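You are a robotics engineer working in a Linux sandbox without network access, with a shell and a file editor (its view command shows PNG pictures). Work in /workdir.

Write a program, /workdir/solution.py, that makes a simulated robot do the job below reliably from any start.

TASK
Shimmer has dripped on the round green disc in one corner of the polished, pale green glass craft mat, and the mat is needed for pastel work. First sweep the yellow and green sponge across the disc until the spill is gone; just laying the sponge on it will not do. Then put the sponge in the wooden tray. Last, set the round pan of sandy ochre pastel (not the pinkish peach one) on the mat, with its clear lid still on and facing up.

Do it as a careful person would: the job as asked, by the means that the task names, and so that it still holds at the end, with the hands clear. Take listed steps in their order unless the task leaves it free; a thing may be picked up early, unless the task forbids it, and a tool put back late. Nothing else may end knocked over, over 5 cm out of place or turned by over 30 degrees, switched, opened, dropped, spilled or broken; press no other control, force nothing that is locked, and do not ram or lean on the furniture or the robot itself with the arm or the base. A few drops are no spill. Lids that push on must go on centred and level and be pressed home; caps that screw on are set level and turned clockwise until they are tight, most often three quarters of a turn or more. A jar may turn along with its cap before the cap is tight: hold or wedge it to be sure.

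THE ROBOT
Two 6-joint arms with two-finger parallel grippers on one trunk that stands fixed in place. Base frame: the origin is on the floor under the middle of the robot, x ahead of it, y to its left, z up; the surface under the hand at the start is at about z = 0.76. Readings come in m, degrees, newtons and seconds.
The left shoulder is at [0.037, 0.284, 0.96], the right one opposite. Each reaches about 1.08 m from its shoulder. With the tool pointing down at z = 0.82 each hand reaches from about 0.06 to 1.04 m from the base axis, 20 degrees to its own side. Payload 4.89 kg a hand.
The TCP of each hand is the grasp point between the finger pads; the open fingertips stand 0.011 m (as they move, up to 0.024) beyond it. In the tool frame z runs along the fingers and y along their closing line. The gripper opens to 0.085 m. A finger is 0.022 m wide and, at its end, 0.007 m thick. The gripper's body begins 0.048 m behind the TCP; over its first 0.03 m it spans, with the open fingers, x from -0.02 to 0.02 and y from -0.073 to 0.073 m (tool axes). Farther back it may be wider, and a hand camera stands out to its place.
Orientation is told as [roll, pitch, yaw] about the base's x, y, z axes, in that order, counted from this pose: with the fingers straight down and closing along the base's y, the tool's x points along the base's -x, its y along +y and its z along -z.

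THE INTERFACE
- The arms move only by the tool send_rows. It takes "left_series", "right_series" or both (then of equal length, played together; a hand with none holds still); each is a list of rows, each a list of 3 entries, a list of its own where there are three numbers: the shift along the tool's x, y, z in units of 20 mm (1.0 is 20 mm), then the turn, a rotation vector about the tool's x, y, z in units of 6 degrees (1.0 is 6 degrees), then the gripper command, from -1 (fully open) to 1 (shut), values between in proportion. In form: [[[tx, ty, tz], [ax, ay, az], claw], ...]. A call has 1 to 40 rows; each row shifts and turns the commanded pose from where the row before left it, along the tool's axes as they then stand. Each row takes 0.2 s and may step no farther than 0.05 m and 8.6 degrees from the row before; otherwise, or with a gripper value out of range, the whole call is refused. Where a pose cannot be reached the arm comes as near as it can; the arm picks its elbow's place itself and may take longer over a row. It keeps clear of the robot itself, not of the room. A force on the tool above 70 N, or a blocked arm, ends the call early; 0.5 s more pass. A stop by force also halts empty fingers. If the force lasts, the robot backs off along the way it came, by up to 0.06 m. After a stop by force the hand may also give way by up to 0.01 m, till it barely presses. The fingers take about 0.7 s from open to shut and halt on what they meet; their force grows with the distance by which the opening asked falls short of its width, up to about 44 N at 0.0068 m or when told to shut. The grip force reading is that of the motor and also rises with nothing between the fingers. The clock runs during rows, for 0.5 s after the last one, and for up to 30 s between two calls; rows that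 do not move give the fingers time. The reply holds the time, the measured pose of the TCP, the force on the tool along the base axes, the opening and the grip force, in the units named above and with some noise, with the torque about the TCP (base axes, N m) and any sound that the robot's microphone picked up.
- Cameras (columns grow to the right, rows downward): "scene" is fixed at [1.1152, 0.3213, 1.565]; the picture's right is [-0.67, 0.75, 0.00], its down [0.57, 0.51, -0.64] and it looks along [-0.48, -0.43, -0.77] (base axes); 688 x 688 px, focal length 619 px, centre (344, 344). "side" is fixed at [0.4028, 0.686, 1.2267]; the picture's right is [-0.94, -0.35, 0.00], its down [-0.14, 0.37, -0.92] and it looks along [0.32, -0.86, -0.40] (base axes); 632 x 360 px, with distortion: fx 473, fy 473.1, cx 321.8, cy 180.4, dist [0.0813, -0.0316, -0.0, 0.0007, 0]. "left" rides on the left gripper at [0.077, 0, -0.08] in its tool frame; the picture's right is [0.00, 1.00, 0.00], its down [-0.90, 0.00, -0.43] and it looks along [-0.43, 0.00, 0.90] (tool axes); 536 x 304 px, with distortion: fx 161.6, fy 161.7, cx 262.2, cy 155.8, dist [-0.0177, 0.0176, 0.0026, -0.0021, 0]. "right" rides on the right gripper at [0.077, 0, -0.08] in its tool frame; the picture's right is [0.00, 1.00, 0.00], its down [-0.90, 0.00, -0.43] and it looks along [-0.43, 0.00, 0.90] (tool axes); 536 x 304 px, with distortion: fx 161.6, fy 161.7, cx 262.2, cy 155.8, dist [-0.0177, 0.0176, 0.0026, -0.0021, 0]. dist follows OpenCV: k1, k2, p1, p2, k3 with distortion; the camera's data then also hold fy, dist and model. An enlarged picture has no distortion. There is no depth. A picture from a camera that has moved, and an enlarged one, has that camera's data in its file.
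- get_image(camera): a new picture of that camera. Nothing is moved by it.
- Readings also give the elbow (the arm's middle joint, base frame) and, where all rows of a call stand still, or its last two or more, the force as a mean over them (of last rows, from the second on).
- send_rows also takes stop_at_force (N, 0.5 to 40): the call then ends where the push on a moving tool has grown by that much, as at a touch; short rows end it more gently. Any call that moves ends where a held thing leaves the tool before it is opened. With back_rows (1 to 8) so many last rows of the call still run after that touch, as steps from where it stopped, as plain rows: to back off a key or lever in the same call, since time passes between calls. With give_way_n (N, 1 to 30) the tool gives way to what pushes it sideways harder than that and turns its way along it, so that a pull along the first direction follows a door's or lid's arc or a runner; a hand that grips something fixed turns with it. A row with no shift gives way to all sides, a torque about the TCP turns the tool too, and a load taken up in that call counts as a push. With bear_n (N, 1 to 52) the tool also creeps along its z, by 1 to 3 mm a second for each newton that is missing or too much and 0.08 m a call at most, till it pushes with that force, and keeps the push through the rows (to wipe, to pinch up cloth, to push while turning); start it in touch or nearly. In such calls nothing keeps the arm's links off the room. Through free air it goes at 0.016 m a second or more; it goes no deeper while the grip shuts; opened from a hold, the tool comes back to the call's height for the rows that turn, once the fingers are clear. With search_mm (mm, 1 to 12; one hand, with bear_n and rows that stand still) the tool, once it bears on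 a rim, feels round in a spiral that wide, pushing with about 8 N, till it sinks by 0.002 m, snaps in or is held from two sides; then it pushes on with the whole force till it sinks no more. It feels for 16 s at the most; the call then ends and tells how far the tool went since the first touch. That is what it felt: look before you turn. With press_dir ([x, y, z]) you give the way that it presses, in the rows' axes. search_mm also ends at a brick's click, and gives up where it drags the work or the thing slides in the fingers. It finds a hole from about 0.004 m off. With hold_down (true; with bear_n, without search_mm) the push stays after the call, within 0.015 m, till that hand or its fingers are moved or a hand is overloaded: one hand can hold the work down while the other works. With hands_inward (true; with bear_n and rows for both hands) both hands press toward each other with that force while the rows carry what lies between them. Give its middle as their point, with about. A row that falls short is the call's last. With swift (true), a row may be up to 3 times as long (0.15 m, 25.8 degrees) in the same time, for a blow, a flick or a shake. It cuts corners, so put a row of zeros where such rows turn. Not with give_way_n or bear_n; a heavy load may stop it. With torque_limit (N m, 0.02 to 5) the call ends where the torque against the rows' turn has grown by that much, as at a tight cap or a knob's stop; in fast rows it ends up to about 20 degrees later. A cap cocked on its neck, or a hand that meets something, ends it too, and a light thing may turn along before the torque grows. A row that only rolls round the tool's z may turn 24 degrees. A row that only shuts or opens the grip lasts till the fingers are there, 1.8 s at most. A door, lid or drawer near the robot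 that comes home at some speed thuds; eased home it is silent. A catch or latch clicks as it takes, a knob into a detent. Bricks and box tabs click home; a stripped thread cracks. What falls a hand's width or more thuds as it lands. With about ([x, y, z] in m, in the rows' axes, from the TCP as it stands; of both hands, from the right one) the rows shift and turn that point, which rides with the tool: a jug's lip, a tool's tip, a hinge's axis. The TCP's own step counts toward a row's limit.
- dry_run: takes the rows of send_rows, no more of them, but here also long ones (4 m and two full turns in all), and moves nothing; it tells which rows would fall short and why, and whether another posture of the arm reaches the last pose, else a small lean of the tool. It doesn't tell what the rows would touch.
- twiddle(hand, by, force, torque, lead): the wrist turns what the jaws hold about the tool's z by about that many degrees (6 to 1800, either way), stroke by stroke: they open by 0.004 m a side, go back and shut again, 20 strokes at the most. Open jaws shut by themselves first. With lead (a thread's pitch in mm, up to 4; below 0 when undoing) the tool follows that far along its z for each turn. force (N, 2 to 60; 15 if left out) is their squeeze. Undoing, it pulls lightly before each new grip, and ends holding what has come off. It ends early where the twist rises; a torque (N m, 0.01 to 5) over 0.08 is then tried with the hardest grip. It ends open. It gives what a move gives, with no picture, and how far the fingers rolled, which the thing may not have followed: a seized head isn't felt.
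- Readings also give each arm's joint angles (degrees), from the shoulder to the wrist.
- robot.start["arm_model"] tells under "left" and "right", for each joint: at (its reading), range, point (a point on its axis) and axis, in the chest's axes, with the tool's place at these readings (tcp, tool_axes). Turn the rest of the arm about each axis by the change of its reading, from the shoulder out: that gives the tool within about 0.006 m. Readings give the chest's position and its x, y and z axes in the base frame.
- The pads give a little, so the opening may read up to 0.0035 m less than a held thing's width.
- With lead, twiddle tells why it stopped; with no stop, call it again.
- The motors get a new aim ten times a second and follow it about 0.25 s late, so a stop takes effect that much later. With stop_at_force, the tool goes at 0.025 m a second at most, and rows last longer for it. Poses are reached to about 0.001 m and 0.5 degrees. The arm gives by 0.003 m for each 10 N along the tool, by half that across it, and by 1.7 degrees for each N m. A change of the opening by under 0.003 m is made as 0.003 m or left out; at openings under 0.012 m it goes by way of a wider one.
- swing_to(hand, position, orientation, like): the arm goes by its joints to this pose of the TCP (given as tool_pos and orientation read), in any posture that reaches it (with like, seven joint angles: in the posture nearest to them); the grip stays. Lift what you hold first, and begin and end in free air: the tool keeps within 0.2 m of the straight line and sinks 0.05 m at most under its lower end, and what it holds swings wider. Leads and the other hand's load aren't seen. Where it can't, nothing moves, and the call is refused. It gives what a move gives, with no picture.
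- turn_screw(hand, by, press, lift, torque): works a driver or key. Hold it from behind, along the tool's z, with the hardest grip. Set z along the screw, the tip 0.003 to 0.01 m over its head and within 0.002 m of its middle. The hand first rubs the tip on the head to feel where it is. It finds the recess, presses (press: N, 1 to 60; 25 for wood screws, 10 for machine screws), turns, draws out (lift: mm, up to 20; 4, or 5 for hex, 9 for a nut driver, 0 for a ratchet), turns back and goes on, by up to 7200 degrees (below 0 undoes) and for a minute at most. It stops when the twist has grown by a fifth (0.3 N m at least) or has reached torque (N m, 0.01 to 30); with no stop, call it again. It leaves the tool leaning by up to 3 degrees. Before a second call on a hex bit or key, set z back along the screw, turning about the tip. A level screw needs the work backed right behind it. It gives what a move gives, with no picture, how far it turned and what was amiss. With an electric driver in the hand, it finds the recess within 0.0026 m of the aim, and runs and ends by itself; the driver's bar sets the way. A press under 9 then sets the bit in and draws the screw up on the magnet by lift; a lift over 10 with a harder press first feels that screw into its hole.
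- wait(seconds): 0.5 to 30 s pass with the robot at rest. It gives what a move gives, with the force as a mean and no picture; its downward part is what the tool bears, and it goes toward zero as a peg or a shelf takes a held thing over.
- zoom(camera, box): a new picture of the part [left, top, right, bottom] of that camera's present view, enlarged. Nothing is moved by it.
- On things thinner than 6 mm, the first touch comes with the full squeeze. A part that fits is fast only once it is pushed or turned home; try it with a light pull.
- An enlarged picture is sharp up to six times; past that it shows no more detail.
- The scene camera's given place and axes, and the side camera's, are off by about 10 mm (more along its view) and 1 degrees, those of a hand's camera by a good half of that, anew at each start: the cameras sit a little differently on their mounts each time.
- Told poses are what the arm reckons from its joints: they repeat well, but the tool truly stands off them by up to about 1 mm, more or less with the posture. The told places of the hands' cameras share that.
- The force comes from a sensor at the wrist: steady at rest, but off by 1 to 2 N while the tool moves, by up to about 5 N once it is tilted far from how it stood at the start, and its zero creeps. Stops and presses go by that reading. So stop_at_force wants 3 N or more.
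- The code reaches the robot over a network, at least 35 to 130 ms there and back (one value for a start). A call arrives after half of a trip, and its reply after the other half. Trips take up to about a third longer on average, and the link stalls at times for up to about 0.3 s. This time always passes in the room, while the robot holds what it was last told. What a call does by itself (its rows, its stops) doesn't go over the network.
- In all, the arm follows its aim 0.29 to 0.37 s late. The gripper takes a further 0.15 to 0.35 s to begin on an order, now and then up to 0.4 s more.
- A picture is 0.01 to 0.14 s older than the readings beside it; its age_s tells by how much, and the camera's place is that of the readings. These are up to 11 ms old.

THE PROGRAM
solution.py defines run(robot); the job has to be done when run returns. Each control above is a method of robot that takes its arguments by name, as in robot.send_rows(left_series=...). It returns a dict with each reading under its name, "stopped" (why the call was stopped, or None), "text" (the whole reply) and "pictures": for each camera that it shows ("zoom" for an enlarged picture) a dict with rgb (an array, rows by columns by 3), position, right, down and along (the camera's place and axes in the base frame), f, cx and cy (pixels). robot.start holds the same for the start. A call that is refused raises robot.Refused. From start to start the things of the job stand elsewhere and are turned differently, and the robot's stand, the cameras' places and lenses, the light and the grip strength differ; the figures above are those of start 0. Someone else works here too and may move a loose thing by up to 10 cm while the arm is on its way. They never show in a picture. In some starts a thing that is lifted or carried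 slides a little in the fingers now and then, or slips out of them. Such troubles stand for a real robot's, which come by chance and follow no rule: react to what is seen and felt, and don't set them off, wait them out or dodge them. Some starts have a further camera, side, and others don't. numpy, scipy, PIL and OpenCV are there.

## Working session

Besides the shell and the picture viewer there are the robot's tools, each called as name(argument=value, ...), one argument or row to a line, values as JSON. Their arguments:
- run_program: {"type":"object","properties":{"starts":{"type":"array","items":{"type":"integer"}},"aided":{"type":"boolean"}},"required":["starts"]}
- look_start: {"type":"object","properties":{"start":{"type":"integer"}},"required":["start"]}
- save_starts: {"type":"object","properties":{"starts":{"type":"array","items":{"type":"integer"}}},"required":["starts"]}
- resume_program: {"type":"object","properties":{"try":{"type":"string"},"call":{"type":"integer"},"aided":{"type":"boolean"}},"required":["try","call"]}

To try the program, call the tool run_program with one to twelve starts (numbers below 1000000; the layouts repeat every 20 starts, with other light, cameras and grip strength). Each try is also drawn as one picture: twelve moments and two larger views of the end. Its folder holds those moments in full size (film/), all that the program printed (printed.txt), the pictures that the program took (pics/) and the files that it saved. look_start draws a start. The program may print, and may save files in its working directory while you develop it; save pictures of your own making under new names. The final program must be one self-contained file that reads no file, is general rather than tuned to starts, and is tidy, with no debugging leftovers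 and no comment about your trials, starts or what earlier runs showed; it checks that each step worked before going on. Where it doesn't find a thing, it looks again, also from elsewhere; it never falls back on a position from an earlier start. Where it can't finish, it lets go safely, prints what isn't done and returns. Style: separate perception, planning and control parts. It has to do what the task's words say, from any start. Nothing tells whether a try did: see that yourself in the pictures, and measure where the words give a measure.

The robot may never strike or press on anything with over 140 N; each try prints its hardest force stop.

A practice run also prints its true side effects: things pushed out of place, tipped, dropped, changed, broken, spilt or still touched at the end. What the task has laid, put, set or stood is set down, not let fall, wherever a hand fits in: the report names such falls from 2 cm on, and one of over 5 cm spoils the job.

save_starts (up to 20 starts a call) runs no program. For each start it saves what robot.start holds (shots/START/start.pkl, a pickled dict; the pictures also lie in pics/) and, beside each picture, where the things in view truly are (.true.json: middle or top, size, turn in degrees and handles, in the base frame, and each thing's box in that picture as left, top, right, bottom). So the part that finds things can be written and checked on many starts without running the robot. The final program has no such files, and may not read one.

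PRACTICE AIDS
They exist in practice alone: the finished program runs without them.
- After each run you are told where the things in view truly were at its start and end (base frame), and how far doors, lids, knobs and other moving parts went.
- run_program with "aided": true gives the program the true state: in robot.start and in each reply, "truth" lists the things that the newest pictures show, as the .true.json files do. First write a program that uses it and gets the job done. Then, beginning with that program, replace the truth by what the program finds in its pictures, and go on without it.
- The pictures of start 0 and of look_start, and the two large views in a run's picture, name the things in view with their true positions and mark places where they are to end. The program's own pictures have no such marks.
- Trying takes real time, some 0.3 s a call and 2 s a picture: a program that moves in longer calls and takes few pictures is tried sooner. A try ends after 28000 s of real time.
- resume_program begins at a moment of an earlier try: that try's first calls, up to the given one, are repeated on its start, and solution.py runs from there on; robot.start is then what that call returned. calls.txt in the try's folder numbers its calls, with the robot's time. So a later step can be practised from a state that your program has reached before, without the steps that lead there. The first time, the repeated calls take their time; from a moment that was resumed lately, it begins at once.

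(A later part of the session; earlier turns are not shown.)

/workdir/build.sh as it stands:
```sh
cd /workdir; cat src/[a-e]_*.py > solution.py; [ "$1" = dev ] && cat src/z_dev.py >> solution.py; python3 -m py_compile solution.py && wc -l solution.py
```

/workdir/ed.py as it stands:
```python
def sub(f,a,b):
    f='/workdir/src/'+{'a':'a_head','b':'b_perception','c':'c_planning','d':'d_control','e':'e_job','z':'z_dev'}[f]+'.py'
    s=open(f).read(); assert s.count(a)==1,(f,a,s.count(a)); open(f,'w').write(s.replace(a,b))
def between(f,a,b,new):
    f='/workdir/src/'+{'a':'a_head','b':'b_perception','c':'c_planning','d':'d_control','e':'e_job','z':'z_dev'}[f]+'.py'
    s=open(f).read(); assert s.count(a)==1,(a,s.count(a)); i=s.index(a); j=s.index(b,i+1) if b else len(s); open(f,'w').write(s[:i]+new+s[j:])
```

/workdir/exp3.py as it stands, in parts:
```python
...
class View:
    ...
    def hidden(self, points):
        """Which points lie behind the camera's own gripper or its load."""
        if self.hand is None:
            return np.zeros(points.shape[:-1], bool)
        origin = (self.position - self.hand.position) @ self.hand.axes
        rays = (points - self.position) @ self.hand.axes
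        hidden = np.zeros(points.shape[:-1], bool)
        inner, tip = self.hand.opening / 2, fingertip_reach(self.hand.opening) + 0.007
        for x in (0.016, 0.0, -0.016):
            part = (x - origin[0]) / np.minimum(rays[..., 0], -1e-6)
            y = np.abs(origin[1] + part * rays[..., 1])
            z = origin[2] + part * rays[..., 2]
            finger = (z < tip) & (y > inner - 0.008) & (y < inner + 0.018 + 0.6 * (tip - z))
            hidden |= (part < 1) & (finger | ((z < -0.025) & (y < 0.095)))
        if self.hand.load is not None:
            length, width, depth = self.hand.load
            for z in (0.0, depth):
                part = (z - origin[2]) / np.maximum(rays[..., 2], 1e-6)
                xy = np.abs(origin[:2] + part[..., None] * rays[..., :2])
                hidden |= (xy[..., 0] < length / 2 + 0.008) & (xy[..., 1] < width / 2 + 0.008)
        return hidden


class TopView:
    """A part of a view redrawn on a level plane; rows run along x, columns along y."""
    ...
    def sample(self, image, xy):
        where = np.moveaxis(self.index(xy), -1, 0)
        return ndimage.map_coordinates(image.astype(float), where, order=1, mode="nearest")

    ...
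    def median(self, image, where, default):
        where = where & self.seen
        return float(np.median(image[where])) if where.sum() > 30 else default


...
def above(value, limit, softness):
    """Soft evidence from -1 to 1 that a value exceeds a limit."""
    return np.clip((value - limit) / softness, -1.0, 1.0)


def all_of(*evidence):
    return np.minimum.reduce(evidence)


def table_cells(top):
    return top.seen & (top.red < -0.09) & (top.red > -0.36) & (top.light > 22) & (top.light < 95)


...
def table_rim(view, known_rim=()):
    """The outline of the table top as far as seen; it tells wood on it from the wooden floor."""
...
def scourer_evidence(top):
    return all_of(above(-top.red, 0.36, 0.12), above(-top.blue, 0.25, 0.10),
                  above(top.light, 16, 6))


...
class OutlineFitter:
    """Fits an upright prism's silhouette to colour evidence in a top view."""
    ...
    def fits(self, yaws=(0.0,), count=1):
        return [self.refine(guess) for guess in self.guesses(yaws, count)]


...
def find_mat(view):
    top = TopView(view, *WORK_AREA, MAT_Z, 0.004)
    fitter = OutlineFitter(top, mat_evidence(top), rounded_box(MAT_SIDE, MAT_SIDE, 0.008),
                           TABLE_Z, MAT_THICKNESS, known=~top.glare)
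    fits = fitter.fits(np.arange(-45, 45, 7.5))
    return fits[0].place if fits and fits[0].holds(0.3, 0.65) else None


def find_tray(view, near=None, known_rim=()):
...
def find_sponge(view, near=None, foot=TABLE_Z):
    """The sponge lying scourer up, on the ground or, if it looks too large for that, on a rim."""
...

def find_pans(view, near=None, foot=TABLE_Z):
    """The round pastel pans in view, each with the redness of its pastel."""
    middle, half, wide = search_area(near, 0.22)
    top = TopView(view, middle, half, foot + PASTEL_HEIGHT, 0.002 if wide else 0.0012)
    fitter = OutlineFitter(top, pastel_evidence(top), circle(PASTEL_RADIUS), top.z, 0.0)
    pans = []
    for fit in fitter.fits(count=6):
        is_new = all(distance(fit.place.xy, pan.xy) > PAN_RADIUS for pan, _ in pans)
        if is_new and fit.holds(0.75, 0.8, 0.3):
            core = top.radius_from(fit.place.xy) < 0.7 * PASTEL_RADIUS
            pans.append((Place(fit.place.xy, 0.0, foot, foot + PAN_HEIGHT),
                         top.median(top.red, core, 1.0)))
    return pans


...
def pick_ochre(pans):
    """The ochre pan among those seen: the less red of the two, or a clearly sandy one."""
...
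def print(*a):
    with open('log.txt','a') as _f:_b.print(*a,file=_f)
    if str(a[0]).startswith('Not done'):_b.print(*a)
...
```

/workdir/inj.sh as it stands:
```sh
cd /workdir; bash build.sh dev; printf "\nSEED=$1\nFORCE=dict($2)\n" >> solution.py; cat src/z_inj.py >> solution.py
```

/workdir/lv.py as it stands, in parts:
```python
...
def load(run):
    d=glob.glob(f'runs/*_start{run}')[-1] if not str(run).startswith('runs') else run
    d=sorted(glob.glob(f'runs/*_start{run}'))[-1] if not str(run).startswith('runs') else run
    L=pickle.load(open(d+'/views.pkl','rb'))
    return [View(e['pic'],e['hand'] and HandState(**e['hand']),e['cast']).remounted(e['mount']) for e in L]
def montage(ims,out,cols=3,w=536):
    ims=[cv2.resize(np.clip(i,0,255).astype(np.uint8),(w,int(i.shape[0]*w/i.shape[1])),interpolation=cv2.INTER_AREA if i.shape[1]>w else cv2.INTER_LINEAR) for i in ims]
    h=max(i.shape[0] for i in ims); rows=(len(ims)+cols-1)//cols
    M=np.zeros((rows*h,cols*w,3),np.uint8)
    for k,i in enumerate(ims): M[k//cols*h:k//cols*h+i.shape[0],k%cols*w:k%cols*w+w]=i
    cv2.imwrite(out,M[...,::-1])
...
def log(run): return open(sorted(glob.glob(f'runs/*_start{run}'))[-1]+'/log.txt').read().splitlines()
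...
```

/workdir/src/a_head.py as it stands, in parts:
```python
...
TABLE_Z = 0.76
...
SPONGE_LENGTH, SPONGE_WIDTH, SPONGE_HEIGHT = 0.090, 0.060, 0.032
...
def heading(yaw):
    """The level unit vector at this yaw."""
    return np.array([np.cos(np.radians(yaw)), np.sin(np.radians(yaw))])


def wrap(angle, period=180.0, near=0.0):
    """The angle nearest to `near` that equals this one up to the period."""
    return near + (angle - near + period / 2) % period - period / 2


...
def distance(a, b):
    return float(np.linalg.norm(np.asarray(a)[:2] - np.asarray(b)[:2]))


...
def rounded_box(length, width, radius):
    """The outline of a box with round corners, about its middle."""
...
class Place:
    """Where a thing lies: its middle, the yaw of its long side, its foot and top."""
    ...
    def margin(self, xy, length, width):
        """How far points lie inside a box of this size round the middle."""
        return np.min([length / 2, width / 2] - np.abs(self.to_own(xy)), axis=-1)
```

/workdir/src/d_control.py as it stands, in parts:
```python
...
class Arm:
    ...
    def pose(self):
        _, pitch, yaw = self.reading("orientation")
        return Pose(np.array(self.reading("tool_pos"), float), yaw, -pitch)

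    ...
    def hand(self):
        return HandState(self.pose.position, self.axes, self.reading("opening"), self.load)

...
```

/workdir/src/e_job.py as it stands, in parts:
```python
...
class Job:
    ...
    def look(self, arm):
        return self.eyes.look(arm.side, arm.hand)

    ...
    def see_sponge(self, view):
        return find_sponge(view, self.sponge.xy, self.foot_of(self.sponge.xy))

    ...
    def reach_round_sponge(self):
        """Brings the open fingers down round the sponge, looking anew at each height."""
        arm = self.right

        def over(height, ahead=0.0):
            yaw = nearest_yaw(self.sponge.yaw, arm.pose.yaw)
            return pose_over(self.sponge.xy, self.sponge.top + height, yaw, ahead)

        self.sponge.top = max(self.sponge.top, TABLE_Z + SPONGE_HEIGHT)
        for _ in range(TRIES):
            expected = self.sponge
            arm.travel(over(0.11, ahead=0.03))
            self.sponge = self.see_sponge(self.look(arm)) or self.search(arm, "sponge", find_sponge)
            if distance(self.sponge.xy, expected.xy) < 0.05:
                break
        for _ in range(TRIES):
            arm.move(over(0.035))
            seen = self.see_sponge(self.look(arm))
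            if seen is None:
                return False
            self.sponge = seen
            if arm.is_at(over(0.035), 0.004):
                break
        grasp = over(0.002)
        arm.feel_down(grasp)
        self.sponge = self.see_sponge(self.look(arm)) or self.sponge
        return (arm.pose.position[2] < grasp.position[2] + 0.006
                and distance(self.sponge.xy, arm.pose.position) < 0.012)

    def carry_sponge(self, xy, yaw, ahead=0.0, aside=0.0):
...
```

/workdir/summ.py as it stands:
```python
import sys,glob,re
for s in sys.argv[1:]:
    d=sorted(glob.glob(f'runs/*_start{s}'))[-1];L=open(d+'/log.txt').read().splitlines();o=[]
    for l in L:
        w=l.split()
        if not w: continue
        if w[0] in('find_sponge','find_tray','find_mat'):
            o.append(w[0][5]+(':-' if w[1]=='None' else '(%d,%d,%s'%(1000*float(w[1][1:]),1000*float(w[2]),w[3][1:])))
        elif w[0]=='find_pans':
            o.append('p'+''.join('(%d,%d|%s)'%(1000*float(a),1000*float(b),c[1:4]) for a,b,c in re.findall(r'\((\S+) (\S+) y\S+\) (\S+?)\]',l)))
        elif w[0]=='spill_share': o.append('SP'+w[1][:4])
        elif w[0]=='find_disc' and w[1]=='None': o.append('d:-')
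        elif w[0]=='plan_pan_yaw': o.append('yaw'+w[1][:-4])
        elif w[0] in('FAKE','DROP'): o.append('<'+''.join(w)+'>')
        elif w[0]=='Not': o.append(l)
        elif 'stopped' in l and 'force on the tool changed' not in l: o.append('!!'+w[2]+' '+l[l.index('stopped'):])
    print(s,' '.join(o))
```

View /workdir/v/a.png

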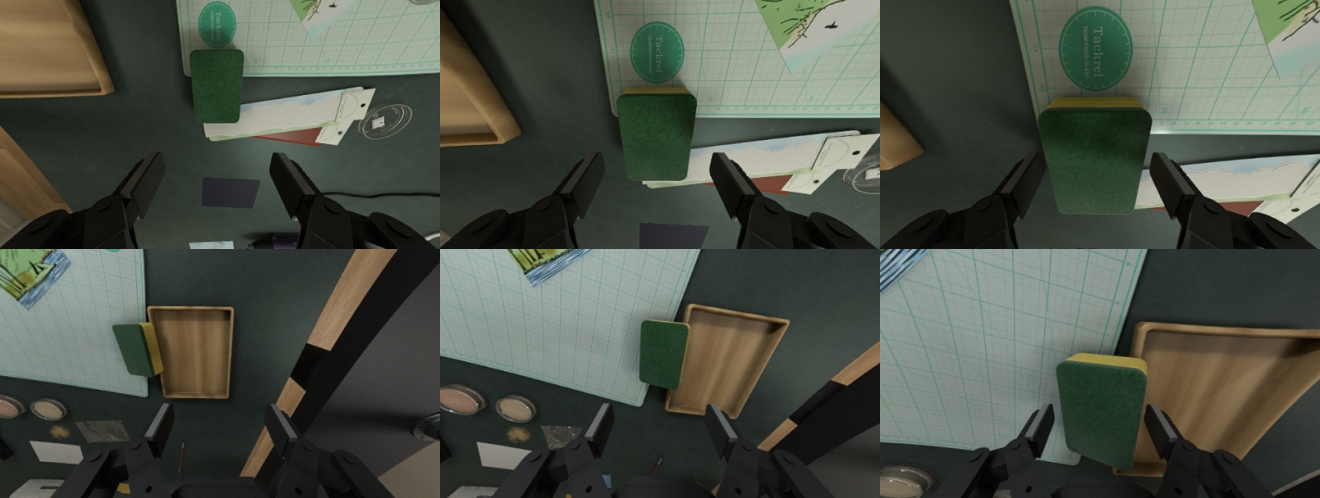

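```bash
cd /workdir && cat > t11.py <<'EOF'
from lv import *
A=load(26);B=load(24)
ims=[]
for v,near,foot in [(A[16],(0.711,-0.276),0.76),(A[17],(0.711,-0.276),0.76),(B[22],(0.5625,-0.031),0.765),(B[17],(0.56,-0.031),0.765)]:
    z=foot+SPONGE_HEIGHT
    top=TopView(v,np.array(near),0.1,z-0.0035,0.0015)
    e=np.where(top.seen,scourer_evidence(top),0)
    ims+= [np.dstack([(e+1)*127]*3), np.dstack([np.clip(-top.red*300,0,255)]*3), np.dstack([np.clip(-top.blue*400,0,255)]*3)]
    for k in range(-40,41,10):
        xy=np.array(near)+heading(-90 if v in A else -76)*k/1000
        print('%d:%.2f/%.2f/%d'%(k,top.sample(top.red,xy[None])[0],top.sample(top.blue,xy[None])[0],top.sample(top.light,xy[None])[0]),end=' ')
    print()
    for dz in (0,0.005,0.01,0.015,0.022):
        z=foot+dz+SPONGE_HEIGHT
        top=TopView(v,np.array(near),0.2,z-0.0035,0.0015)
        f=OutlineFitter(top,scourer_evidence(top),rounded_box(SPONGE_LENGTH,SPONGE_WIDTH,0.008),z-0.007,0.007)
        print('  ',dz,[(r.place.xy.round(3).tolist(),round(r.place.yaw),round(r.seen,2),round(r.filled,2),round(r.overflow,2)) for r in f.fits(np.arange(-90,90,10.),2)])
montage(ims,'v/a.png',6,200)
EOF
python3 t11.py | sed 's/np.float64//g'
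```

```text
-40:-0.62/-0.51/52 -30:-0.62/-0.49/58 -20:-0.68/-0.51/66 -10:-0.63/-0.48/63 0:-0.55/-0.41/62 10:-0.54/-0.40/62 20:-0.55/-0.41/62 30:-0.50/-0.37/66 40:-0.47/-0.36/71 
   0 [([0.712, -0.276], -91, (1.05), (0.99), (0.03)), ([0.711, -0.276], -90, (1.03), (1.0), (0.01))]
   0.005 [([0.711, -0.274], -90, (1.05), (0.96), (0.03)), ([0.711, -0.274], -90, (1.04), (0.96), (0.03))]
   0.01 [([0.711, -0.269], -90, (1.04), (0.88), (0.07)), ([0.711, -0.269], -90, (1.04), (0.88), (0.07))]
   0.015 [([0.711, -0.263], -90, (1.04), (0.8), (0.08)), ([0.711, -0.273], -90, (1.01), (0.81), (0.03))]
   0.022 [([0.711, -0.271], -90, (0.93), (0.76), (0.05)), ([0.711, -0.255], -90, (1.04), (0.72), (0.08))]
-40:-0.64/-0.55/44 -30:-0.58/-0.53/39 -20:-0.68/-0.56/43 -10:-0.57/-0.45/53 0:-0.49/-0.37/69 10:-0.46/-0.33/67 20:-0.43/-0.32/67 30:-0.42/-0.31/71 40:-0.34/-0.26/73 
   0 [([0.701, -0.263], 1, (0.86), (0.83), (0.01)), ([0.72, -0.263], -2, (0.88), (0.81), (0.0))]
   0.005 [([0.711, -0.275], -90, (0.65), (0.97), (0.02)), ([0.711, -0.275], -90, (0.65), (0.97), (0.02))]
   0.01 [([0.711, -0.273], -90, (0.59), (0.92), (0.03)), ([0.711, -0.273], -90, (0.59), (0.92), (0.03))]
   0.015 [([0.711, -0.272], -90, (0.53), (0.87), (0.03)), ([0.712, -0.272], -89, (0.54), (0.86), (0.03))]
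   0.022 [([0.712, -0.27], -90, (0.48), (0.75), (0.03)), ([0.715, -0.22], -89, (0.86), (0.51), (0.0))]
-40:-0.40/-0.33/55 -30:-0.42/-0.34/54 -20:-0.47/-0.38/53 -10:-0.50/-0.39/51 0:-0.51/-0.42/51 10:-0.56/-0.44/51 20:-0.61/-0.47/56 30:-0.54/-0.44/52 40:-0.57/-0.45/55 
   0 [([0.562, -0.031], -79, (0.67), (0.97), (0.01))]
   0.005 [([0.563, -0.034], -76, (0.65), (0.96), (0.0))]
   0.01 [([0.564, -0.035], -79, (0.6), (0.92), (0.0))]
   0.015 [([0.566, -0.036], -81, (0.56), (0.86), (0.0))]
   0.022 [([0.567, -0.038], -82, (0.5), (0.79), (0.0))]
-40:-0.38/-0.34/58 -30:-0.40/-0.33/58 -20:-0.37/-0.31/60 -10:-0.37/-0.33/59 0:-0.40/-0.35/61 10:-0.39/-0.33/60 20:-0.38/-0.34/63 30:-0.38/-0.33/63 40:-0.36/-0.32/64 
   0 [([0.568, -0.032], -84, (1.02), (0.55), (0.01))]
   0.005 [([0.564, -0.033], -84, (1.02), (0.54), (0.01))]
   0.01 [([0.561, -0.035], -84, (1.03), (0.51), (0.0))]
   0.015 [([0.558, -0.037], -85, (1.04), (0.49), (0.0))]
   0.022 [([0.552, -0.038], -83, (1.04), (0.46), (0.0))]
```

View /workdir/v/a.png

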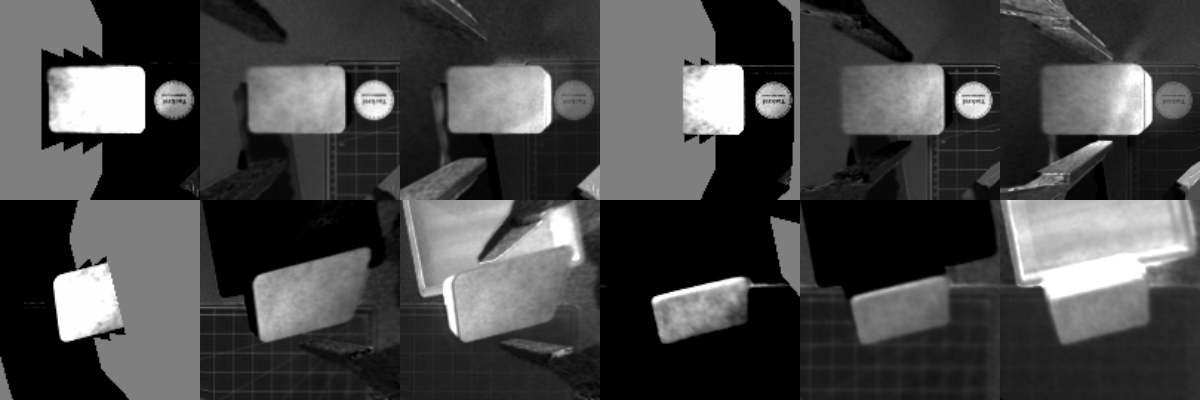

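```bash
cd /workdir && python3 - <<'EOF'
from ed import *
sub('b','''            hidden |= (part < 1) & (finger | ((z < -0.025) & (y < 0.095)))
''','''            body = (y < 0.095) & (z < np.where(y > inner - 0.024, -0.025, -0.046))
            hidden |= (part < 1) & (finger | body)
''')
sub('b','''def find_pans(view, near=None, foot=TABLE_Z):''','''def scourer_share(view, sponge):
    """How much of the place where the sponge is thought to lie shows its scourer."""
    top = TopView(view, sponge.xy, 0.06, sponge.top, 0.0015)
    inside = top.seen & (sponge.margin(top.xy, SPONGE_LENGTH, SPONGE_WIDTH) > 0.004)
    return np.sum(inside & (scourer_evidence(top) > -0.5)) / max(1, inside.sum())


def find_pans(view, near=None, foot=TABLE_Z):''')
sub('e','''        self.sponge = self.see_sponge(self.look(arm)) or self.sponge
        return (arm.pose.position[2] < grasp.position[2] + 0.006
                and distance(self.sponge.xy, arm.pose.position) < 0.012)
''','''        return (arm.pose.position[2] < grasp.position[2] + 0.006
                and scourer_share(self.look(arm), self.sponge) > 0.8)
''')
EOF
bash build.sh; cat > t12.py <<'EOF'
from lv import *
import re,sys
def ev(lim,bl):
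    def f(top): return all_of(above(-top.red, lim, 0.12), above(-top.blue, bl, 0.10), above(top.light, 16, 6))
    return f
runs=[d for d in sorted(glob.glob('runs/0*')) if glob.glob(d+'/views.pkl') and d[5:8] not in ('011','012')]
from multiprocessing import Pool
def work(d):
    try: V=load(d)
    except Exception as e: return []
    L=open(d+'/log.txt').read().splitlines() if glob.glob(d+'/log.txt') else []
    out=[];prev=None;last=''
    for l in L:
        m=re.match(r'\s+find_sponge \((\S+) (\S+) y(\S+)\) view (\d+)',l)
        if l.startswith('t'): last=l
        if m:
            p=Place(np.array([float(m[1]),float(m[2])]),float(m[3]),TABLE_Z,TABLE_Z+SPONGE_HEIGHT);v=V[int(m[4])]
            if 'reach_round_sponge' in last and 'stop_at_force' in last and prev is not None and v.hand is not None:
                q=Place(v.hand.position[:2],prev.yaw,TABLE_Z,v.hand.position[2]-0.002)
                sh=[scourer_share(v,Place(q.xy+heading(q.yaw)*s,q.yaw,q.foot,q.top)) for s in (0,0.015,-0.015,0.03,-0.03)]
                out.append((d[5:],distance(p.xy,q.xy),sh))
            prev=p
    return out
with Pool(8) as P: R=sum(P.map(work,runs),[])
ok=[r for r in R if r[1]<0.006]
print(len(R),len(ok),'min/median at 0,+15,-15,+30,-30',np.min([r[2] for r in ok],0).round(2),np.median([r[2] for r in ok],0).round(2),np.max([r[2] for r in ok],0).round(2))
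for r in R:
    if r[1]>=0.006 or r[2][0]<0.95: print(r[0],round(r[1],3),np.round(r[2],2))
EOF
python3 t12.py
```

```text
1185 solution.py
82 68 min/median at 0,+15,-15,+30,-30 [0.97 0.8  0.84 0.62 0.67] [1.   0.88 0.89 0.71 0.71] [1.   1.   0.96 1.   0.9 ]
009_start21 0.045 [0.3  0.22 0.4  0.13 0.49]
009_start21 0.019 [1.   0.92 0.89 0.74 0.76]
009_start22 0.032 [0.58 0.46 0.73 0.39 0.78]
009_start24 0.088 [0.03 0.   0.1  0.   0.16]
009_start25 0.094 [0. 0. 0. 0. 0.]
010_start24 0.046 [0.32 0.23 0.41 0.15 0.49]
010_start29 0.078 [0.09 0.   0.18 0.   0.28]
014_start24 0.013 [0.99 0.9  0.94 0.72 0.89]
014_start26 0.017 [1.   0.91 0.87 0.73 0.78]
014_start26 0.019 [1.   0.89 0.98 0.71 0.8 ]
014_start26 0.018 [1.   0.88 0.98 0.69 0.8 ]
014_start26 0.019 [1.   0.89 1.   0.71 0.82]
014_start26 0.019 [1.   0.89 0.99 0.71 0.81]
014_start26 0.018 [1.   0.89 0.89 0.71 0.8 ]
```

```bash
cd /workdir && sed -i 's/scourer_share(self.look(arm), self.sponge) > 0.8)/scourer_share(self.look(arm), self.sponge) > 0.85)/' src/e_job.py && bash build.sh && cat > t13.py <<'EOF'
from lv import *
import re
def overlay(v):
    H,W=v.rgb.shape[:2];u,w=np.meshgrid(np.arange(W),np.arange(H))
    rays=np.stack([(u+.5-v.centre[0])/v.focal[0],(w+.5-v.centre[1])/v.focal[1],np.ones_like(u)],-1)@v.axes
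    h=v.hidden(v.position+0.5*rays);im=np.clip(v.rgb*1.6,0,255);im[h]=im[h]*0.6+[90,0,0];return im
A=load(26);B=load(1055);C=load(77018)
montage([overlay(A[17]),overlay(B[3]),overlay(B[8]),overlay(C[3]),overlay(C[-2]),overlay(C[-5])],'v/a.png',3,420)
runs=[d for d in sorted(glob.glob('runs/0*')) if glob.glob(d+'/views.pkl') and glob.glob(d+'/log.txt') and d[5:8] not in ('011','012')]
from multiprocessing import Pool
def ev(lim,bl):
    def f(top): return all_of(above(-top.red, lim, 0.12), above(-top.blue, bl, 0.10), above(top.light, 16, 6))
    return f
def work(d):
    V=load(d);out=[];prev=None
    for l in open(d+'/log.txt').read().splitlines():
        m=re.match(r'\s+find_sponge (?:\((\S+) (\S+) y(\S+)\)|None) view (\d+)',l)
        if not m: continue
        p=Place(np.array([float(m[1]),float(m[2])]),float(m[3])) if m[1] else None
        r=[]
        for lim,bl in ((0.36,0.25),(0.33,0.23)):
            S.scourer_evidence=ev(lim,bl)
            r.append(S.find_sponge(V[int(m[4])],None if (prev is None or p is None) else p.xy+[0.01,-0.01]))
        out.append((d[5:],int(m[4]),p,r));prev=p
    return out
with Pool(8) as P: R=sum(P.map(work,runs),[])
f=lambda p:None if p is None else (*(p.xy*1000).round().astype(int).tolist(),round(p.yaw))
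for k in (0,1):
    D=[distance(p.xy,r[k].xy) for _,_,p,r in R if p and r[k]];print(len(R),len(D),np.percentile(D,[50,90,99]).round(4))
for d,k,p,r in R:
    if any((p is None)!=(q is None) or (p and q and (distance(p.xy,q.xy)>0.006 or abs(wrap(p.yaw-q.yaw))>6)) for q in r): print(d,k,f(p),f(r[0]),f(r[1]))
EOF
python3 t13.py
```

```text
1185 solution.py
427 395 [0.0002 0.0009 0.0181]
427 396 [0.0005 0.0017 0.0186]
006_start38 19 (315, -41, -84) None (325, -37, -84)
009_start20 18 None (513, -352, 53) (500, -360, 53)
009_start20 19 (513, -352, 53) (513, -352, 53) (500, -359, 52)
009_start20 20 None (502, -360, 51) (502, -360, 52)
009_start20 21 None (501, -364, 52) (502, -355, 50)
009_start20 23 None (502, -359, 52) (502, -359, 52)
009_start20 24 None (497, -361, 62) (503, -354, 52)
009_start20 25 (497, -361, 62) (497, -361, 62) (508, -349, 61)
009_start20 26 None (501, -357, 55) (501, -356, 55)
009_start20 27 None (512, -350, 52) (503, -354, 51)
009_start20 28 (512, -350, 52) (512, -350, 52) (500, -358, 52)
009_start20 29 None (501, -360, 52) (502, -360, 52)
009_start20 30 None (511, -352, 53) (503, -355, 50)
009_start20 31 (501, -364, 52) (501, -364, 52) (502, -355, 50)
009_start20 33 None (502, -365, 52) (502, -366, 52)
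009_start20 34 None (510, -357, 47) (513, -359, 51)
009_start20 35 (508, -355, 50) (508, -355, 50) (513, -359, 51)
009_start20 36 None (502, -359, 51) (503, -359, 52)
009_start21 15 (654, -169, 1) (667, -183, -92) (666, -184, -91)
009_start25 15 (475, -146, -52) (471, -145, -59) (472, -146, -57)
009_start28 6 None (411, 252, -47) (412, 251, -46)
010_start24 12 (452, -95, 66) (455, -90, 67) (456, -89, 67)
010_start24 13 (451, -94, 64) (454, -89, 65) (454, -89, 65)
010_start24 14 None None (443, -91, -24)
014_start24 7 None (300, -70, 45) (301, -70, 45)
014_start24 22 (558, -43, 5) (558, -30, -76) (558, -29, -77)
014_start26 17 (700, -263, 1) (710, -276, -86) (713, -276, -92)
014_start26 20 (721, -290, 1) (708, -277, -90) (708, -277, -90)
014_start26 23 (721, -290, 3) (708, -276, -90) (708, -276, -90)
014_start26 26 (721, -291, 1) (708, -277, -90) (708, -277, -91)
014_start26 29 (721, -290, 0) (708, -277, -90) (708, -277, -90)
014_start26 32 (700, -262, 0) (712, -276, -89) (713, -276, -92)
014_start28 6 None (412, 250, -47) (412, 250, -47)
```

View /workdir/v/a.png

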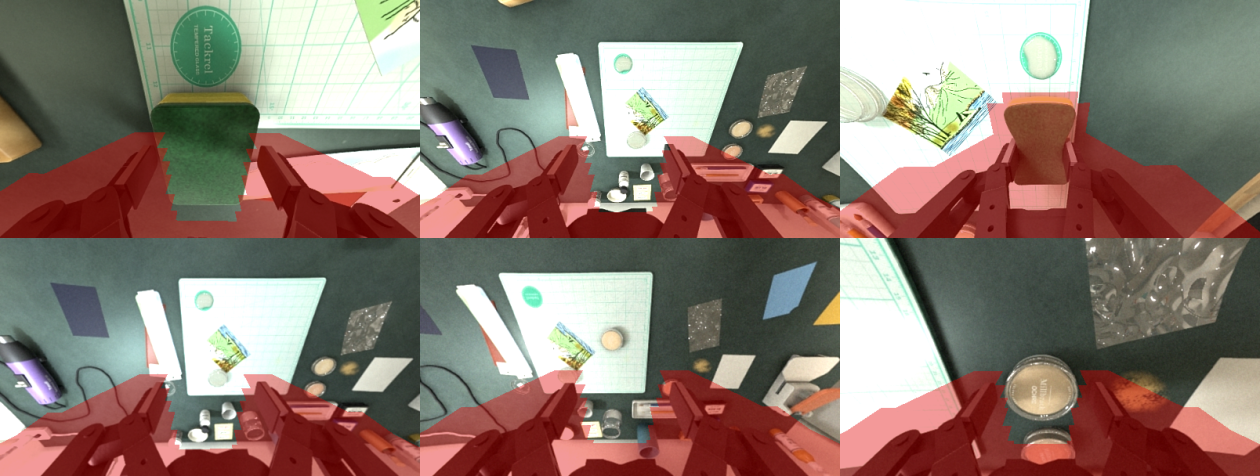

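```bash
cd /workdir && grep -n "find_sponge\|find_tray" runs/006_start38/log.txt | tail -8; cat > t14.py <<'EOF'
from lv import *
import re
V=load('runs/006_start38');montage([V[k].rgb for k in (15,16,19) if k<len(V)],'v/a.png',3,420)
runs=[d for d in sorted(glob.glob('runs/0*')) if glob.glob(d+'/views.pkl') and glob.glob(d+'/log.txt') and d[5:8] not in ('011','012','009','010','014')]
from multiprocessing import Pool
def work(d):
    V=load(d);out=[]
    for l in open(d+'/log.txt').read().splitlines():
        m=re.match(r'\s+find_sponge \((\S+) (\S+) y(\S+)\) view (\d+)',l)
        if not m: continue
        p=Place(np.array([float(m[1]),float(m[2])]),float(m[3]))
        top=TopView(V[int(m[4])],p.xy,0.1,0.794,0.0015)
        mg=p.margin(top.xy,SPONGE_LENGTH,SPONGE_WIDTH);i=top.seen&(mg>0.006);o=top.seen&(mg<-0.015)&table_cells(top)
        if i.sum()>100: out.append((np.percentile(top.red[i],80),np.percentile(top.blue[i],80),*( (np.percentile(top.red[o],3),np.percentile(top.blue[o],3)) if o.sum()>500 else (np.nan,np.nan)),d[5:],m[4]))
    return out
with Pool(8) as P: R=sum(P.map(work,runs),[])
A=np.array([r[:4] for r in R]);print(np.nanpercentile(A,[0,5,50,95,100],axis=0).round(2))
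for r in sorted(R,key=lambda r:-r[0])[:6]:print(np.round(r[:4],2),r[4:])
EOF
python3 t14.py
```

```text
42:    find_tray None view 13
44:    find_tray None view 14
45:    find_tray None view 15
46:    find_tray (0.3150 -0.0414 y-84) view 16
52:    find_tray None view 17
53:    find_tray None view 18
54:    find_tray (0.2976 -0.0628 y6) view 19
55:    find_sponge (0.3148 -0.0413 y-84) view 19
[[-0.61 -0.51 -0.28 -0.28]
 [-0.59 -0.49 -0.25 -0.24]
 [-0.54 -0.45 -0.21 -0.19]
 [-0.4  -0.34 -0.19 -0.15]
 [-0.35 -0.3  -0.18 -0.14]]
[-0.35 -0.3  -0.26 -0.19] ('006_start38', '19')
[-0.37 -0.31 -0.2  -0.2 ] ('006_start36', '7')
[-0.38 -0.37 -0.19 -0.17] ('008_start52', '7')
[-0.38 -0.34 -0.2  -0.16] ('006_start42', '9')
[-0.39 -0.33 -0.23 -0.21] ('008_start49', '7')
[-0.39 -0.32 -0.19 -0.21] ('013_start912340', '7')
```

View /workdir/v/a.png

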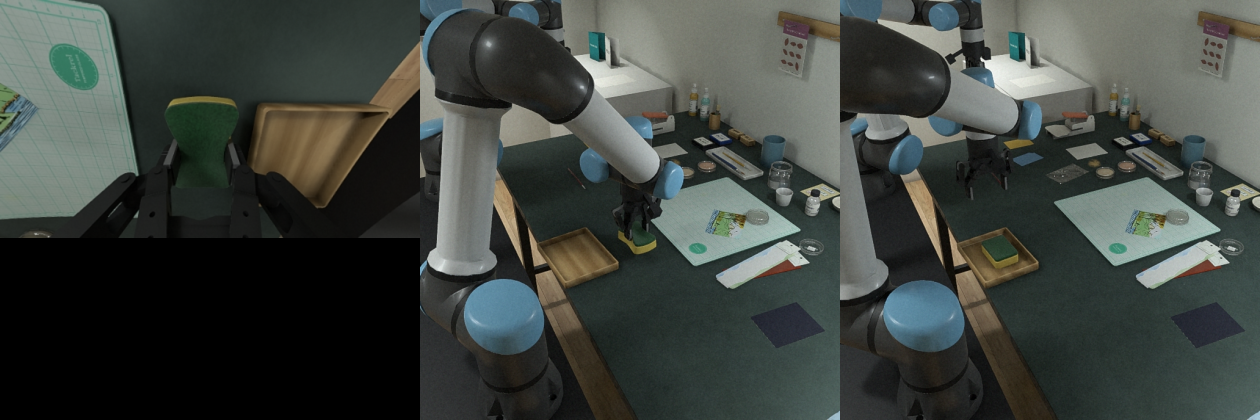

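```bash
cd /workdir && python3 - <<'EOF'
from ed import *
sub('b','above(-top.red, 0.36, 0.12), above(-top.blue, 0.25, 0.10)','above(-top.red, 0.33, 0.12), above(-top.blue, 0.24, 0.10)')
EOF
bash build.sh; cat > t15.py <<'EOF'
# regression of tray / pan / mat finders on the recorded views of the last unaided batch
from lv import *
import re
from multiprocessing import Pool
def work(d):
    V=load(d);out=[];rim=table_rim(V[0]);first=True
    for l in open(d+'/log.txt').read().splitlines():
        m=re.match(r'\s+(find_tray|find_mat) \((\S+) (\S+) y(\S+)\) view (\d+)',l)
        if m:
            xy=np.array([float(m[2]),float(m[3])]);v=V[int(m[5])]
            if m[1]=='find_tray':
                r=find_tray(v) if first else find_tray(v,xy,rim);first=False
            else: r=find_mat(v)
            out.append((m[1],d[5:],m[5],None if r is None else distance(r.xy,xy)))
        m=re.match(r'\s+find_pans \[\[\((\S+) (\S+) y.* view (\d+)',l)
        if m:
            xy=np.array([float(m[1]),float(m[2])]);r=pick_ochre(find_pans(V[int(m[3])],xy));
            out.append(('pan',d[5:],m[3],None if r is None else distance(r.xy,xy)))
    return out
with Pool(8) as P: R=sum(P.map(work,sorted(glob.glob('runs/013*'))),[])
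for n in ('find_tray','find_mat','pan'):
    D=[r[3] for r in R if r[0]==n];print(n,len(D),sum(x is None for x in D),np.percentile([x for x in D if x is not None],[50,90,100]).round(4))
print([r for r in R if r[3] is None or r[3]>0.008])
EOF
python3 t15.py; bash inj.sh 1 "drop_pan=1"
```

```text
1185 solution.py
find_tray 36 0 [0.0001 0.0006 0.0017]
find_mat 48 0 [0.0002 0.0036 0.0053]
pan 60 1 [0.0007 0.0024 0.0035]
[('pan', '013_start912340', '18', None)]
1221 solution.py
```

run_program(
  starts=[26,20,23,27,29],
  aided=true,
)

```text
start 26: the program ran to its end; ended at 179 s after 135 calls; force stops 0; side effects: none; picture: runs/015_start26/film.png
truly, at the start (base frame, m): sponge middle [0.612, -0.056, 0.776]; wooden drying tray top [0.453, -0.213, 0.765], turned -177.0 degrees; ochre pastel pan middle [0.901, 0.177, 0.767], turned -4.0 degrees; glass craft mat middle [0.84, -0.083, 0.762], turned -90.0 degrees; wooden drying tray middle [0.453, -0.213, 0.771], turned -177.0 degrees; fine red paintbrush middle [0.56, 0.32, 0.762], turned -90.0 degrees; red rubber stamp strip middle [0.827, -0.344, 0.762], turned -99.0 degrees; navy card middle [0.74, -0.52, 0.76], turned -4.0 degrees; cloud stencil pack middle [0.822, -0.324, 0.764], turned -81.0 degrees; empty cellophane sleeve middle [0.792, 0.249, 0.76], its own corners [[0.719, 0.274, 0.76], [0.739, 0.192, 0.761], [0.865, 0.223, 0.762], [0.845, 0.306, 0.762]], 100% lying open; landscape card middle [0.848, -0.138, 0.767], turned -136.0 degrees; blue card offcut middle [0.715, 0.42, 0.76], turned 14.0 degrees
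truly, at the end (base frame, m): sponge middle [0.45, -0.214, 0.781]; wooden drying tray top [0.453, -0.213, 0.765], turned -177.0 degrees; ochre pastel pan middle [0.821, -0.011, 0.772], turned -1.0 degrees; glass craft mat middle [0.84, -0.083, 0.762], turned -90.0 degrees; wooden drying tray middle [0.453, -0.213, 0.771], turned -177.0 degrees; fine red paintbrush middle [0.56, 0.32, 0.762], turned -90.0 degrees; navy card middle [0.74, -0.52, 0.76], turned -4.0 degrees; yellow card offcut middle [0.74, 0.56, 0.76], turned 0.0 degrees; blue card offcut middle [0.715, 0.42, 0.76], turned 14.0 degrees; red rubber stamp strip middle [0.827, -0.344, 0.762], turned -99.0 degrees

start 20: the program ran to its end; ended at 172 s after 124 calls; force stops 0; side effects: none; picture: runs/015_start20/film.png
truly, at the start (base frame, m): sponge middle [0.603, 0.069, 0.776]; wooden drying tray top [0.536, -0.431, 0.765], turned -127.0 degrees; ochre pastel pan middle [0.901, 0.227, 0.767], turned -4.0 degrees; glass craft mat middle [0.84, -0.033, 0.762], turned -90.0 degrees; fine red paintbrush middle [0.56, 0.37, 0.762], turned -90.0 degrees; navy card middle [0.74, -0.47, 0.76], turned -4.0 degrees; wooden drying tray middle [0.536, -0.431, 0.771], turned -127.0 degrees; red rubber stamp strip middle [0.827, -0.294, 0.762], turned -99.0 degrees; cloud stencil pack middle [0.822, -0.274, 0.764], turned -81.0 degrees; empty cellophane sleeve middle [0.792, 0.299, 0.76], its own corners [[0.719, 0.324, 0.76], [0.739, 0.242, 0.761], [0.865, 0.273, 0.762], [0.845, 0.356, 0.762]], 100% lying open; ochre pastel lid middle [0.901, 0.227, 0.772], turned -4.0 degrees; blue card offcut middle [0.715, 0.47, 0.76], turned 14.0 degrees; landscape card middle [0.848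, -0.088, 0.767], turned -136.0 degrees
truly, at the end (base frame, m): sponge middle [0.528, -0.429, 0.781]; wooden drying tray top [0.536, -0.431, 0.765], turned -127.0 degrees; ochre pastel pan middle [0.815, 0.036, 0.772], turned -2.0 degrees; glass craft mat middle [0.84, -0.033, 0.762], turned -90.0 degrees; wooden drying tray middle [0.536, -0.431, 0.771], turned -127.0 degrees; fine red paintbrush middle [0.56, 0.37, 0.762], turned -90.0 degrees; navy card middle [0.74, -0.47, 0.76], turned -4.0 degrees; blue card offcut middle [0.715, 0.47, 0.76], turned 14.0 degrees; yellow card offcut middle [0.74, 0.61, 0.76], turned 0.0 degrees; blue wiping cloth middle [0.7, -0.75, 0.761], its own corners [[0.625, -0.688, 0.761], [0.639, -0.823, 0.761], [0.773, -0.81, 0.761], [0.758, -0.676, 0.761]], 100% lying open
truly, parts that move: heat tool switch slides from 0 (shut) to 12 (open) mm: 0 at the start, 0 to 0 on the way, 0 at the end

start 23: the program ran to its end; ended at 139 s after 110 calls; force stops 0; side effects: none; picture: runs/015_start23/film.png
truly, at the start (base frame, m): sponge middle [0.356, -0.037, 0.776]; wooden drying tray top [0.383, -0.285, 0.765], turned 162.0 degrees; ochre pastel pan middle [0.851, 0.227, 0.767], turned -4.0 degrees; glass craft mat middle [0.79, -0.033, 0.762], turned -90.0 degrees; wooden drying tray middle [0.383, -0.285, 0.771], turned 162.0 degrees; empty cellophane sleeve middle [0.742, 0.299, 0.76], its own corners [[0.669, 0.324, 0.76], [0.689, 0.242, 0.761], [0.815, 0.273, 0.762], [0.795, 0.356, 0.762]], 100% lying open; ochre pastel lid middle [0.851, 0.227, 0.772], turned -4.0 degrees; red rubber stamp strip middle [0.777, -0.294, 0.762], turned -99.0 degrees; cloud stencil pack middle [0.772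, -0.274, 0.764], turned -81.0 degrees; fine red paintbrush middle [0.51, 0.37, 0.762], turned -90.0 degrees; navy card middle [0.69, -0.47, 0.76], turned -4.0 degrees; blue card offcut middle [0.665, 0.47, 0.76], turned 14.0 degrees; peach pastel lid middle [0.942, 0.233, 0.772], turned 13.0 degrees; peach pastel pan middle [0.942, 0.233, 0.767], turned 13.0 degrees; landscape card middle [0.798, -0.088, 0.767], turned -136.0 degrees
truly, at the end (base frame, m): sponge middle [0.384, -0.285, 0.781]; wooden drying tray top [0.383, -0.285, 0.765], turned 162.0 degrees; ochre pastel pan middle [0.76, 0.03, 0.772], turned -2.0 degrees; glass craft mat middle [0.79, -0.033, 0.762], turned -90.0 degrees; wooden drying tray middle [0.383, -0.285, 0.771], turned 162.0 degrees; fine red paintbrush middle [0.51, 0.37, 0.762], turned -90.0 degrees; navy card middle [0.69, -0.47, 0.76], turned -4.0 degrees; blue card offcut middle [0.665, 0.47, 0.76], turned 14.0 degrees; yellow card offcut middle [0.69, 0.61, 0.76], turned 0.0 degrees; blue wiping cloth middle [0.65, -0.75, 0.761], its own corners [[0.575, -0.688, 0.761], [0.589, -0.823, 0.761], [0.723, -0.81, 0.761], [0.708, -0.676, 0.761]], 100% lying open; red rubber stamp strip middle [0.777, -0.294, 0.762], turned -99.0 degrees; cloud stencil pack middle [0.772, -0.274, 0.764], turned -81.0 degrees

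start 27: the program ran to its end; ended at 125 s after 105 calls; force stops 0; side effects: none; picture: runs/015_start27/film.png
truly, at the start (base frame, m): sponge middle [0.458, 0.172, 0.776]; wooden drying tray top [0.414, -0.182, 0.765], turned -159.0 degrees; ochre pastel pan middle [0.851, 0.227, 0.767], turned -4.0 degrees; glass craft mat middle [0.79, -0.033, 0.762], turned -90.0 degrees; fine red paintbrush middle [0.51, 0.37, 0.762], turned -90.0 degrees; empty cellophane sleeve middle [0.742, 0.299, 0.76], its own corners [[0.669, 0.324, 0.76], [0.689, 0.242, 0.761], [0.815, 0.273, 0.762], [0.795, 0.356, 0.762]], 100% lying open; blue card offcut middle [0.665, 0.47, 0.76], turned 14.0 degrees; wooden drying tray middle [0.414, -0.182, 0.771], turned -159.0 degrees; ochre pastel lid middle [0.851, 0.227, 0.772], turned -4.0 degrees; red rubber stamp strip middle [0.777, -0.294, 0.762], turned -99.0 degrees; cloud stencil pack middle [0.772, -0.274, 0.764], turned -81.0 degrees; landscape card middle [0.798, -0.088, 0.767], turned -136.0 degrees; blank card middle [0.89, 0.425, 0.76], turned -2.0 degrees; yellow card offcut middle [0.69, 0.61, 0.76], turned 0.0 degrees; peach pastel lid middle [0.942, 0.233, 0.772], turned 13.0 degrees; peach pastel pan middle [0.942, 0.233, 0.767], turned 13.0 degrees
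truly, at the end (base frame, m): sponge middle [0.414, -0.184, 0.781]; wooden drying tray top [0.414, -0.182, 0.765], turned -159.0 degrees; ochre pastel pan middle [0.751, 0.021, 0.772], turned -2.0 degrees; glass craft mat middle [0.79, -0.033, 0.762], turned -90.0 degrees; fine red paintbrush middle [0.51, 0.37, 0.762], turned -90.0 degrees; navy card middle [0.69, -0.47, 0.76], turned -4.0 degrees; blue card offcut middle [0.665, 0.47, 0.76], turned 14.0 degrees; yellow card offcut middle [0.69, 0.61, 0.76], turned 0.0 degrees; wooden drying tray middle [0.414, -0.182, 0.771], turned -159.0 degrees; blue wiping cloth middle [0.65, -0.75, 0.761], its own corners [[0.575, -0.688, 0.761], [0.589, -0.823, 0.761], [0.723, -0.81, 0.761], [0.708, -0.676, 0.761]], 100% lying open; red rubber stamp strip middle [0.777, -0.294, 0.762], turned -99.0 degrees; cloud stencil pack middle [0.772, -0.274, 0.764], turned -81.0 degrees

start 29: the program ran to its end; ended at 185 s after 142 calls; force stops 0; side effects: none; picture: runs/015_start29/film.png
truly, at the start (base frame, m): sponge middle [0.541, 0.087, 0.776]; wooden drying tray top [0.51, -0.362, 0.765], turned -14.0 degrees; ochre pastel pan middle [0.851, 0.227, 0.767], turned -4.0 degrees; glass craft mat middle [0.79, -0.033, 0.762], turned -90.0 degrees; empty cellophane sleeve middle [0.742, 0.299, 0.76], its own corners [[0.669, 0.324, 0.76], [0.689, 0.242, 0.761], [0.815, 0.273, 0.762], [0.795, 0.356, 0.762]], 100% lying open; ochre pastel lid middle [0.851, 0.227, 0.772], turned -4.0 degrees; blue card offcut middle [0.665, 0.47, 0.76], turned 14.0 degrees; wooden drying tray middle [0.51, -0.362, 0.771], turned -14.0 degrees; peach pastel lid middle [0.942, 0.233, 0.772], turned 13.0 degrees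; fine red paintbrush middle [0.51, 0.37, 0.762], turned -90.0 degrees; peach pastel pan middle [0.942, 0.233, 0.767], turned 13.0 degrees; blank card middle [0.89, 0.425, 0.76], turned -2.0 degrees; red rubber stamp strip middle [0.777, -0.294, 0.762], turned -99.0 degrees; cloud stencil pack middle [0.772, -0.274, 0.764], turned -81.0 degrees; navy card middle [0.69, -0.47, 0.76], turned -4.0 degrees; blue paintbrush middle [1.023, 0.22, 0.769], turned -90.0 degrees
truly, at the end (base frame, m): sponge middle [0.512, -0.363, 0.781]; wooden drying tray top [0.51, -0.362, 0.765], turned -14.0 degrees; ochre pastel pan middle [0.756, 0.029, 0.772], turned -1.0 degrees; glass craft mat middle [0.79, -0.033, 0.762], turned -90.0 degrees; wooden drying tray middle [0.51, -0.362, 0.771], turned -14.0 degrees; fine red paintbrush middle [0.51, 0.37, 0.762], turned -90.0 degrees; navy card middle [0.69, -0.47, 0.76], turned -4.0 degrees; blue card offcut middle [0.665, 0.47, 0.76], turned 14.0 degrees; yellow card offcut middle [0.69, 0.61, 0.76], turned 0.0 degrees; blue wiping cloth middle [0.65, -0.75, 0.761], its own corners [[0.575, -0.688, 0.761], [0.589, -0.823, 0.761], [0.723, -0.81, 0.761], [0.708, -0.676, 0.761]], 100% lying open; red rubber stamp strip middle [0.777, -0.294, 0.762], turned -99.0 degrees; cloud stencil pack middle [0.772, -0.274, 0.764], turned -81.0 degrees
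truly, parts that move: heat tool switch slides from 0 (shut) to 12 (open) mm: 0 at the start, 0 to 0 on the way, 0 at the end
```

```bash
cd /workdir && python3 summ.py 26 20 23 27 29 | sed 's/ m(.\{5,14\})//g' | cut -c1-520
```

```text
26 s(605,-47,-88) <FAKEsp> t(441,-207,3) s(611,-55,-86) <FAKEsp> s:- s(611,-54,-87) <FAKEsp> s:- s(612,-54,-87) s(611,-54,-87) s(611,-54,-87) SP0.79 <DROPcarry_sponge[0.7103,-0.2829,0.8389]> s(710,-279,-89) s(710,-279,-90) SP0.00 SP0.00 t(451,-214,3) t(453,-212,3) s(449,-213,4) p(899,176|.07) <FAKEpan> p(899,175|.07) <FAKEpan> yaw0 p <FAKEpan> p(899,175|.08) p(901,176|.08)(994,183|.20) yaw0 p(901,176|.08)(991,182|.19) p(901,176|.08) <DROPcarry_pan[0.877,0.1224,0.807]> p(892,155|.08)(995,179|.20) p(891,154|.08)(994,
20 s(604,67,-67) <FAKEsp> t(538,-448,54) <FAKEtr> s(602,68,-65) <FAKEsp> s(603,69,-65) <FAKEsp> s(602,68,-65) <FAKEsp> s(603,69,-65) s(602,69,-65) SP0.80 SP0.00 t(535,-431,53) <FAKEtr> <DROPcarry_sponge[0.4931,-0.3586,0.8386]> t(536,-432,52) <FAKEtr> s(513,-378,54) s(512,-377,55) s(512,-370,56) s(512,-372,55) t(533,-434,52) t(537,-431,53) t(535,-431,53) s(527,-430,53) p(898,230|.07) <FAKEpan> p p p p(882,228|.09)(971,234|.22) p(901,228|.07)(994,235|.19) yaw0 p(901,228|.07)(996,235|.19) p(902,228|.07) <DROPcarry_pan
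23 s(357,-42,-24) t(386,-297,-18) <FAKEtr> s(354,-37,-25) s(355,-37,-27) SP0.79 SP0.00 <DROPcarry_sponge[0.4543,-0.1258,0.8389]> t(382,-285,-18) <FAKEtr> s(457,-129,-33) s(455,-128,-33) s(456,-129,-33) t(348,-299,67) <FAKEtr> t(382,-285,-19) t(383,-285,-18) t(383,-285,-18) s(383,-284,-19) p(847,228|.08) p(850,226|.08)(943,232|.20) yaw0 p(851,228|.08) p(851,227|.08) <DROPcarry_pan[0.8038,0.1079,0.8072]> p(813,137|.08) p(813,137|.08) p(813,137|.08) yaw0 p(814,137|.07) p(815,137|.07) p(759,30|.07)
27 s(464,177,-44) <FAKEsp> t(419,-179,21) s(459,170,-45) s(456,172,-43) s(458,173,-45) SP0.79 SP0.00 t(413,-182,21) t(415,-181,21) s(414,-183,21) p(851,224|.07) <FAKEpan> p(852,224|.07)(944,229|.20) <FAKEpan> yaw0 p p(852,224|.07)(944,229|.19) p(851,224|.08)(944,229|.20) yaw0 p(851,225|.07)(945,230|.19) p(852,225|.07) <DROPcarry_pan[0.8013,0.1226,0.8084]> p(814,156|.07) p(816,157|.07) p(816,156|.07) yaw0 p(817,156|.07) p(818,156|.07) p(751,19|.07)
29 s(545,86,-88) <FAKEsp> t(511,-364,-13) <FAKEtr> s(542,87,-89) <FAKEsp> s:- s(542,87,-89) <FAKEsp> s:- s(542,87,-89) <FAKEsp> s:- s(542,87,-90) s(541,87,-87) s(541,87,-88) SP0.79 <DROPcarry_sponge[0.6621,-0.182,0.8373]> s(662,-162,-90) s(663,-162,-89) SP0.00 SP0.00 t:- t:- t(524,-369,-14) <FAKEtr> t(495,-337,76) <FAKEtr> t(516,-360,-13) t(510,-362,-13) t(509,-360,-14) s(511,-361,-13) p(851,226|.07) <FAKEpan> p(946,231|.20)(852,226|.08) <FAKEpan> yaw0 p(853,226|.07) p(851,225|.08)(944,231|.20) yaw0 p(851,226|.08)(
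```

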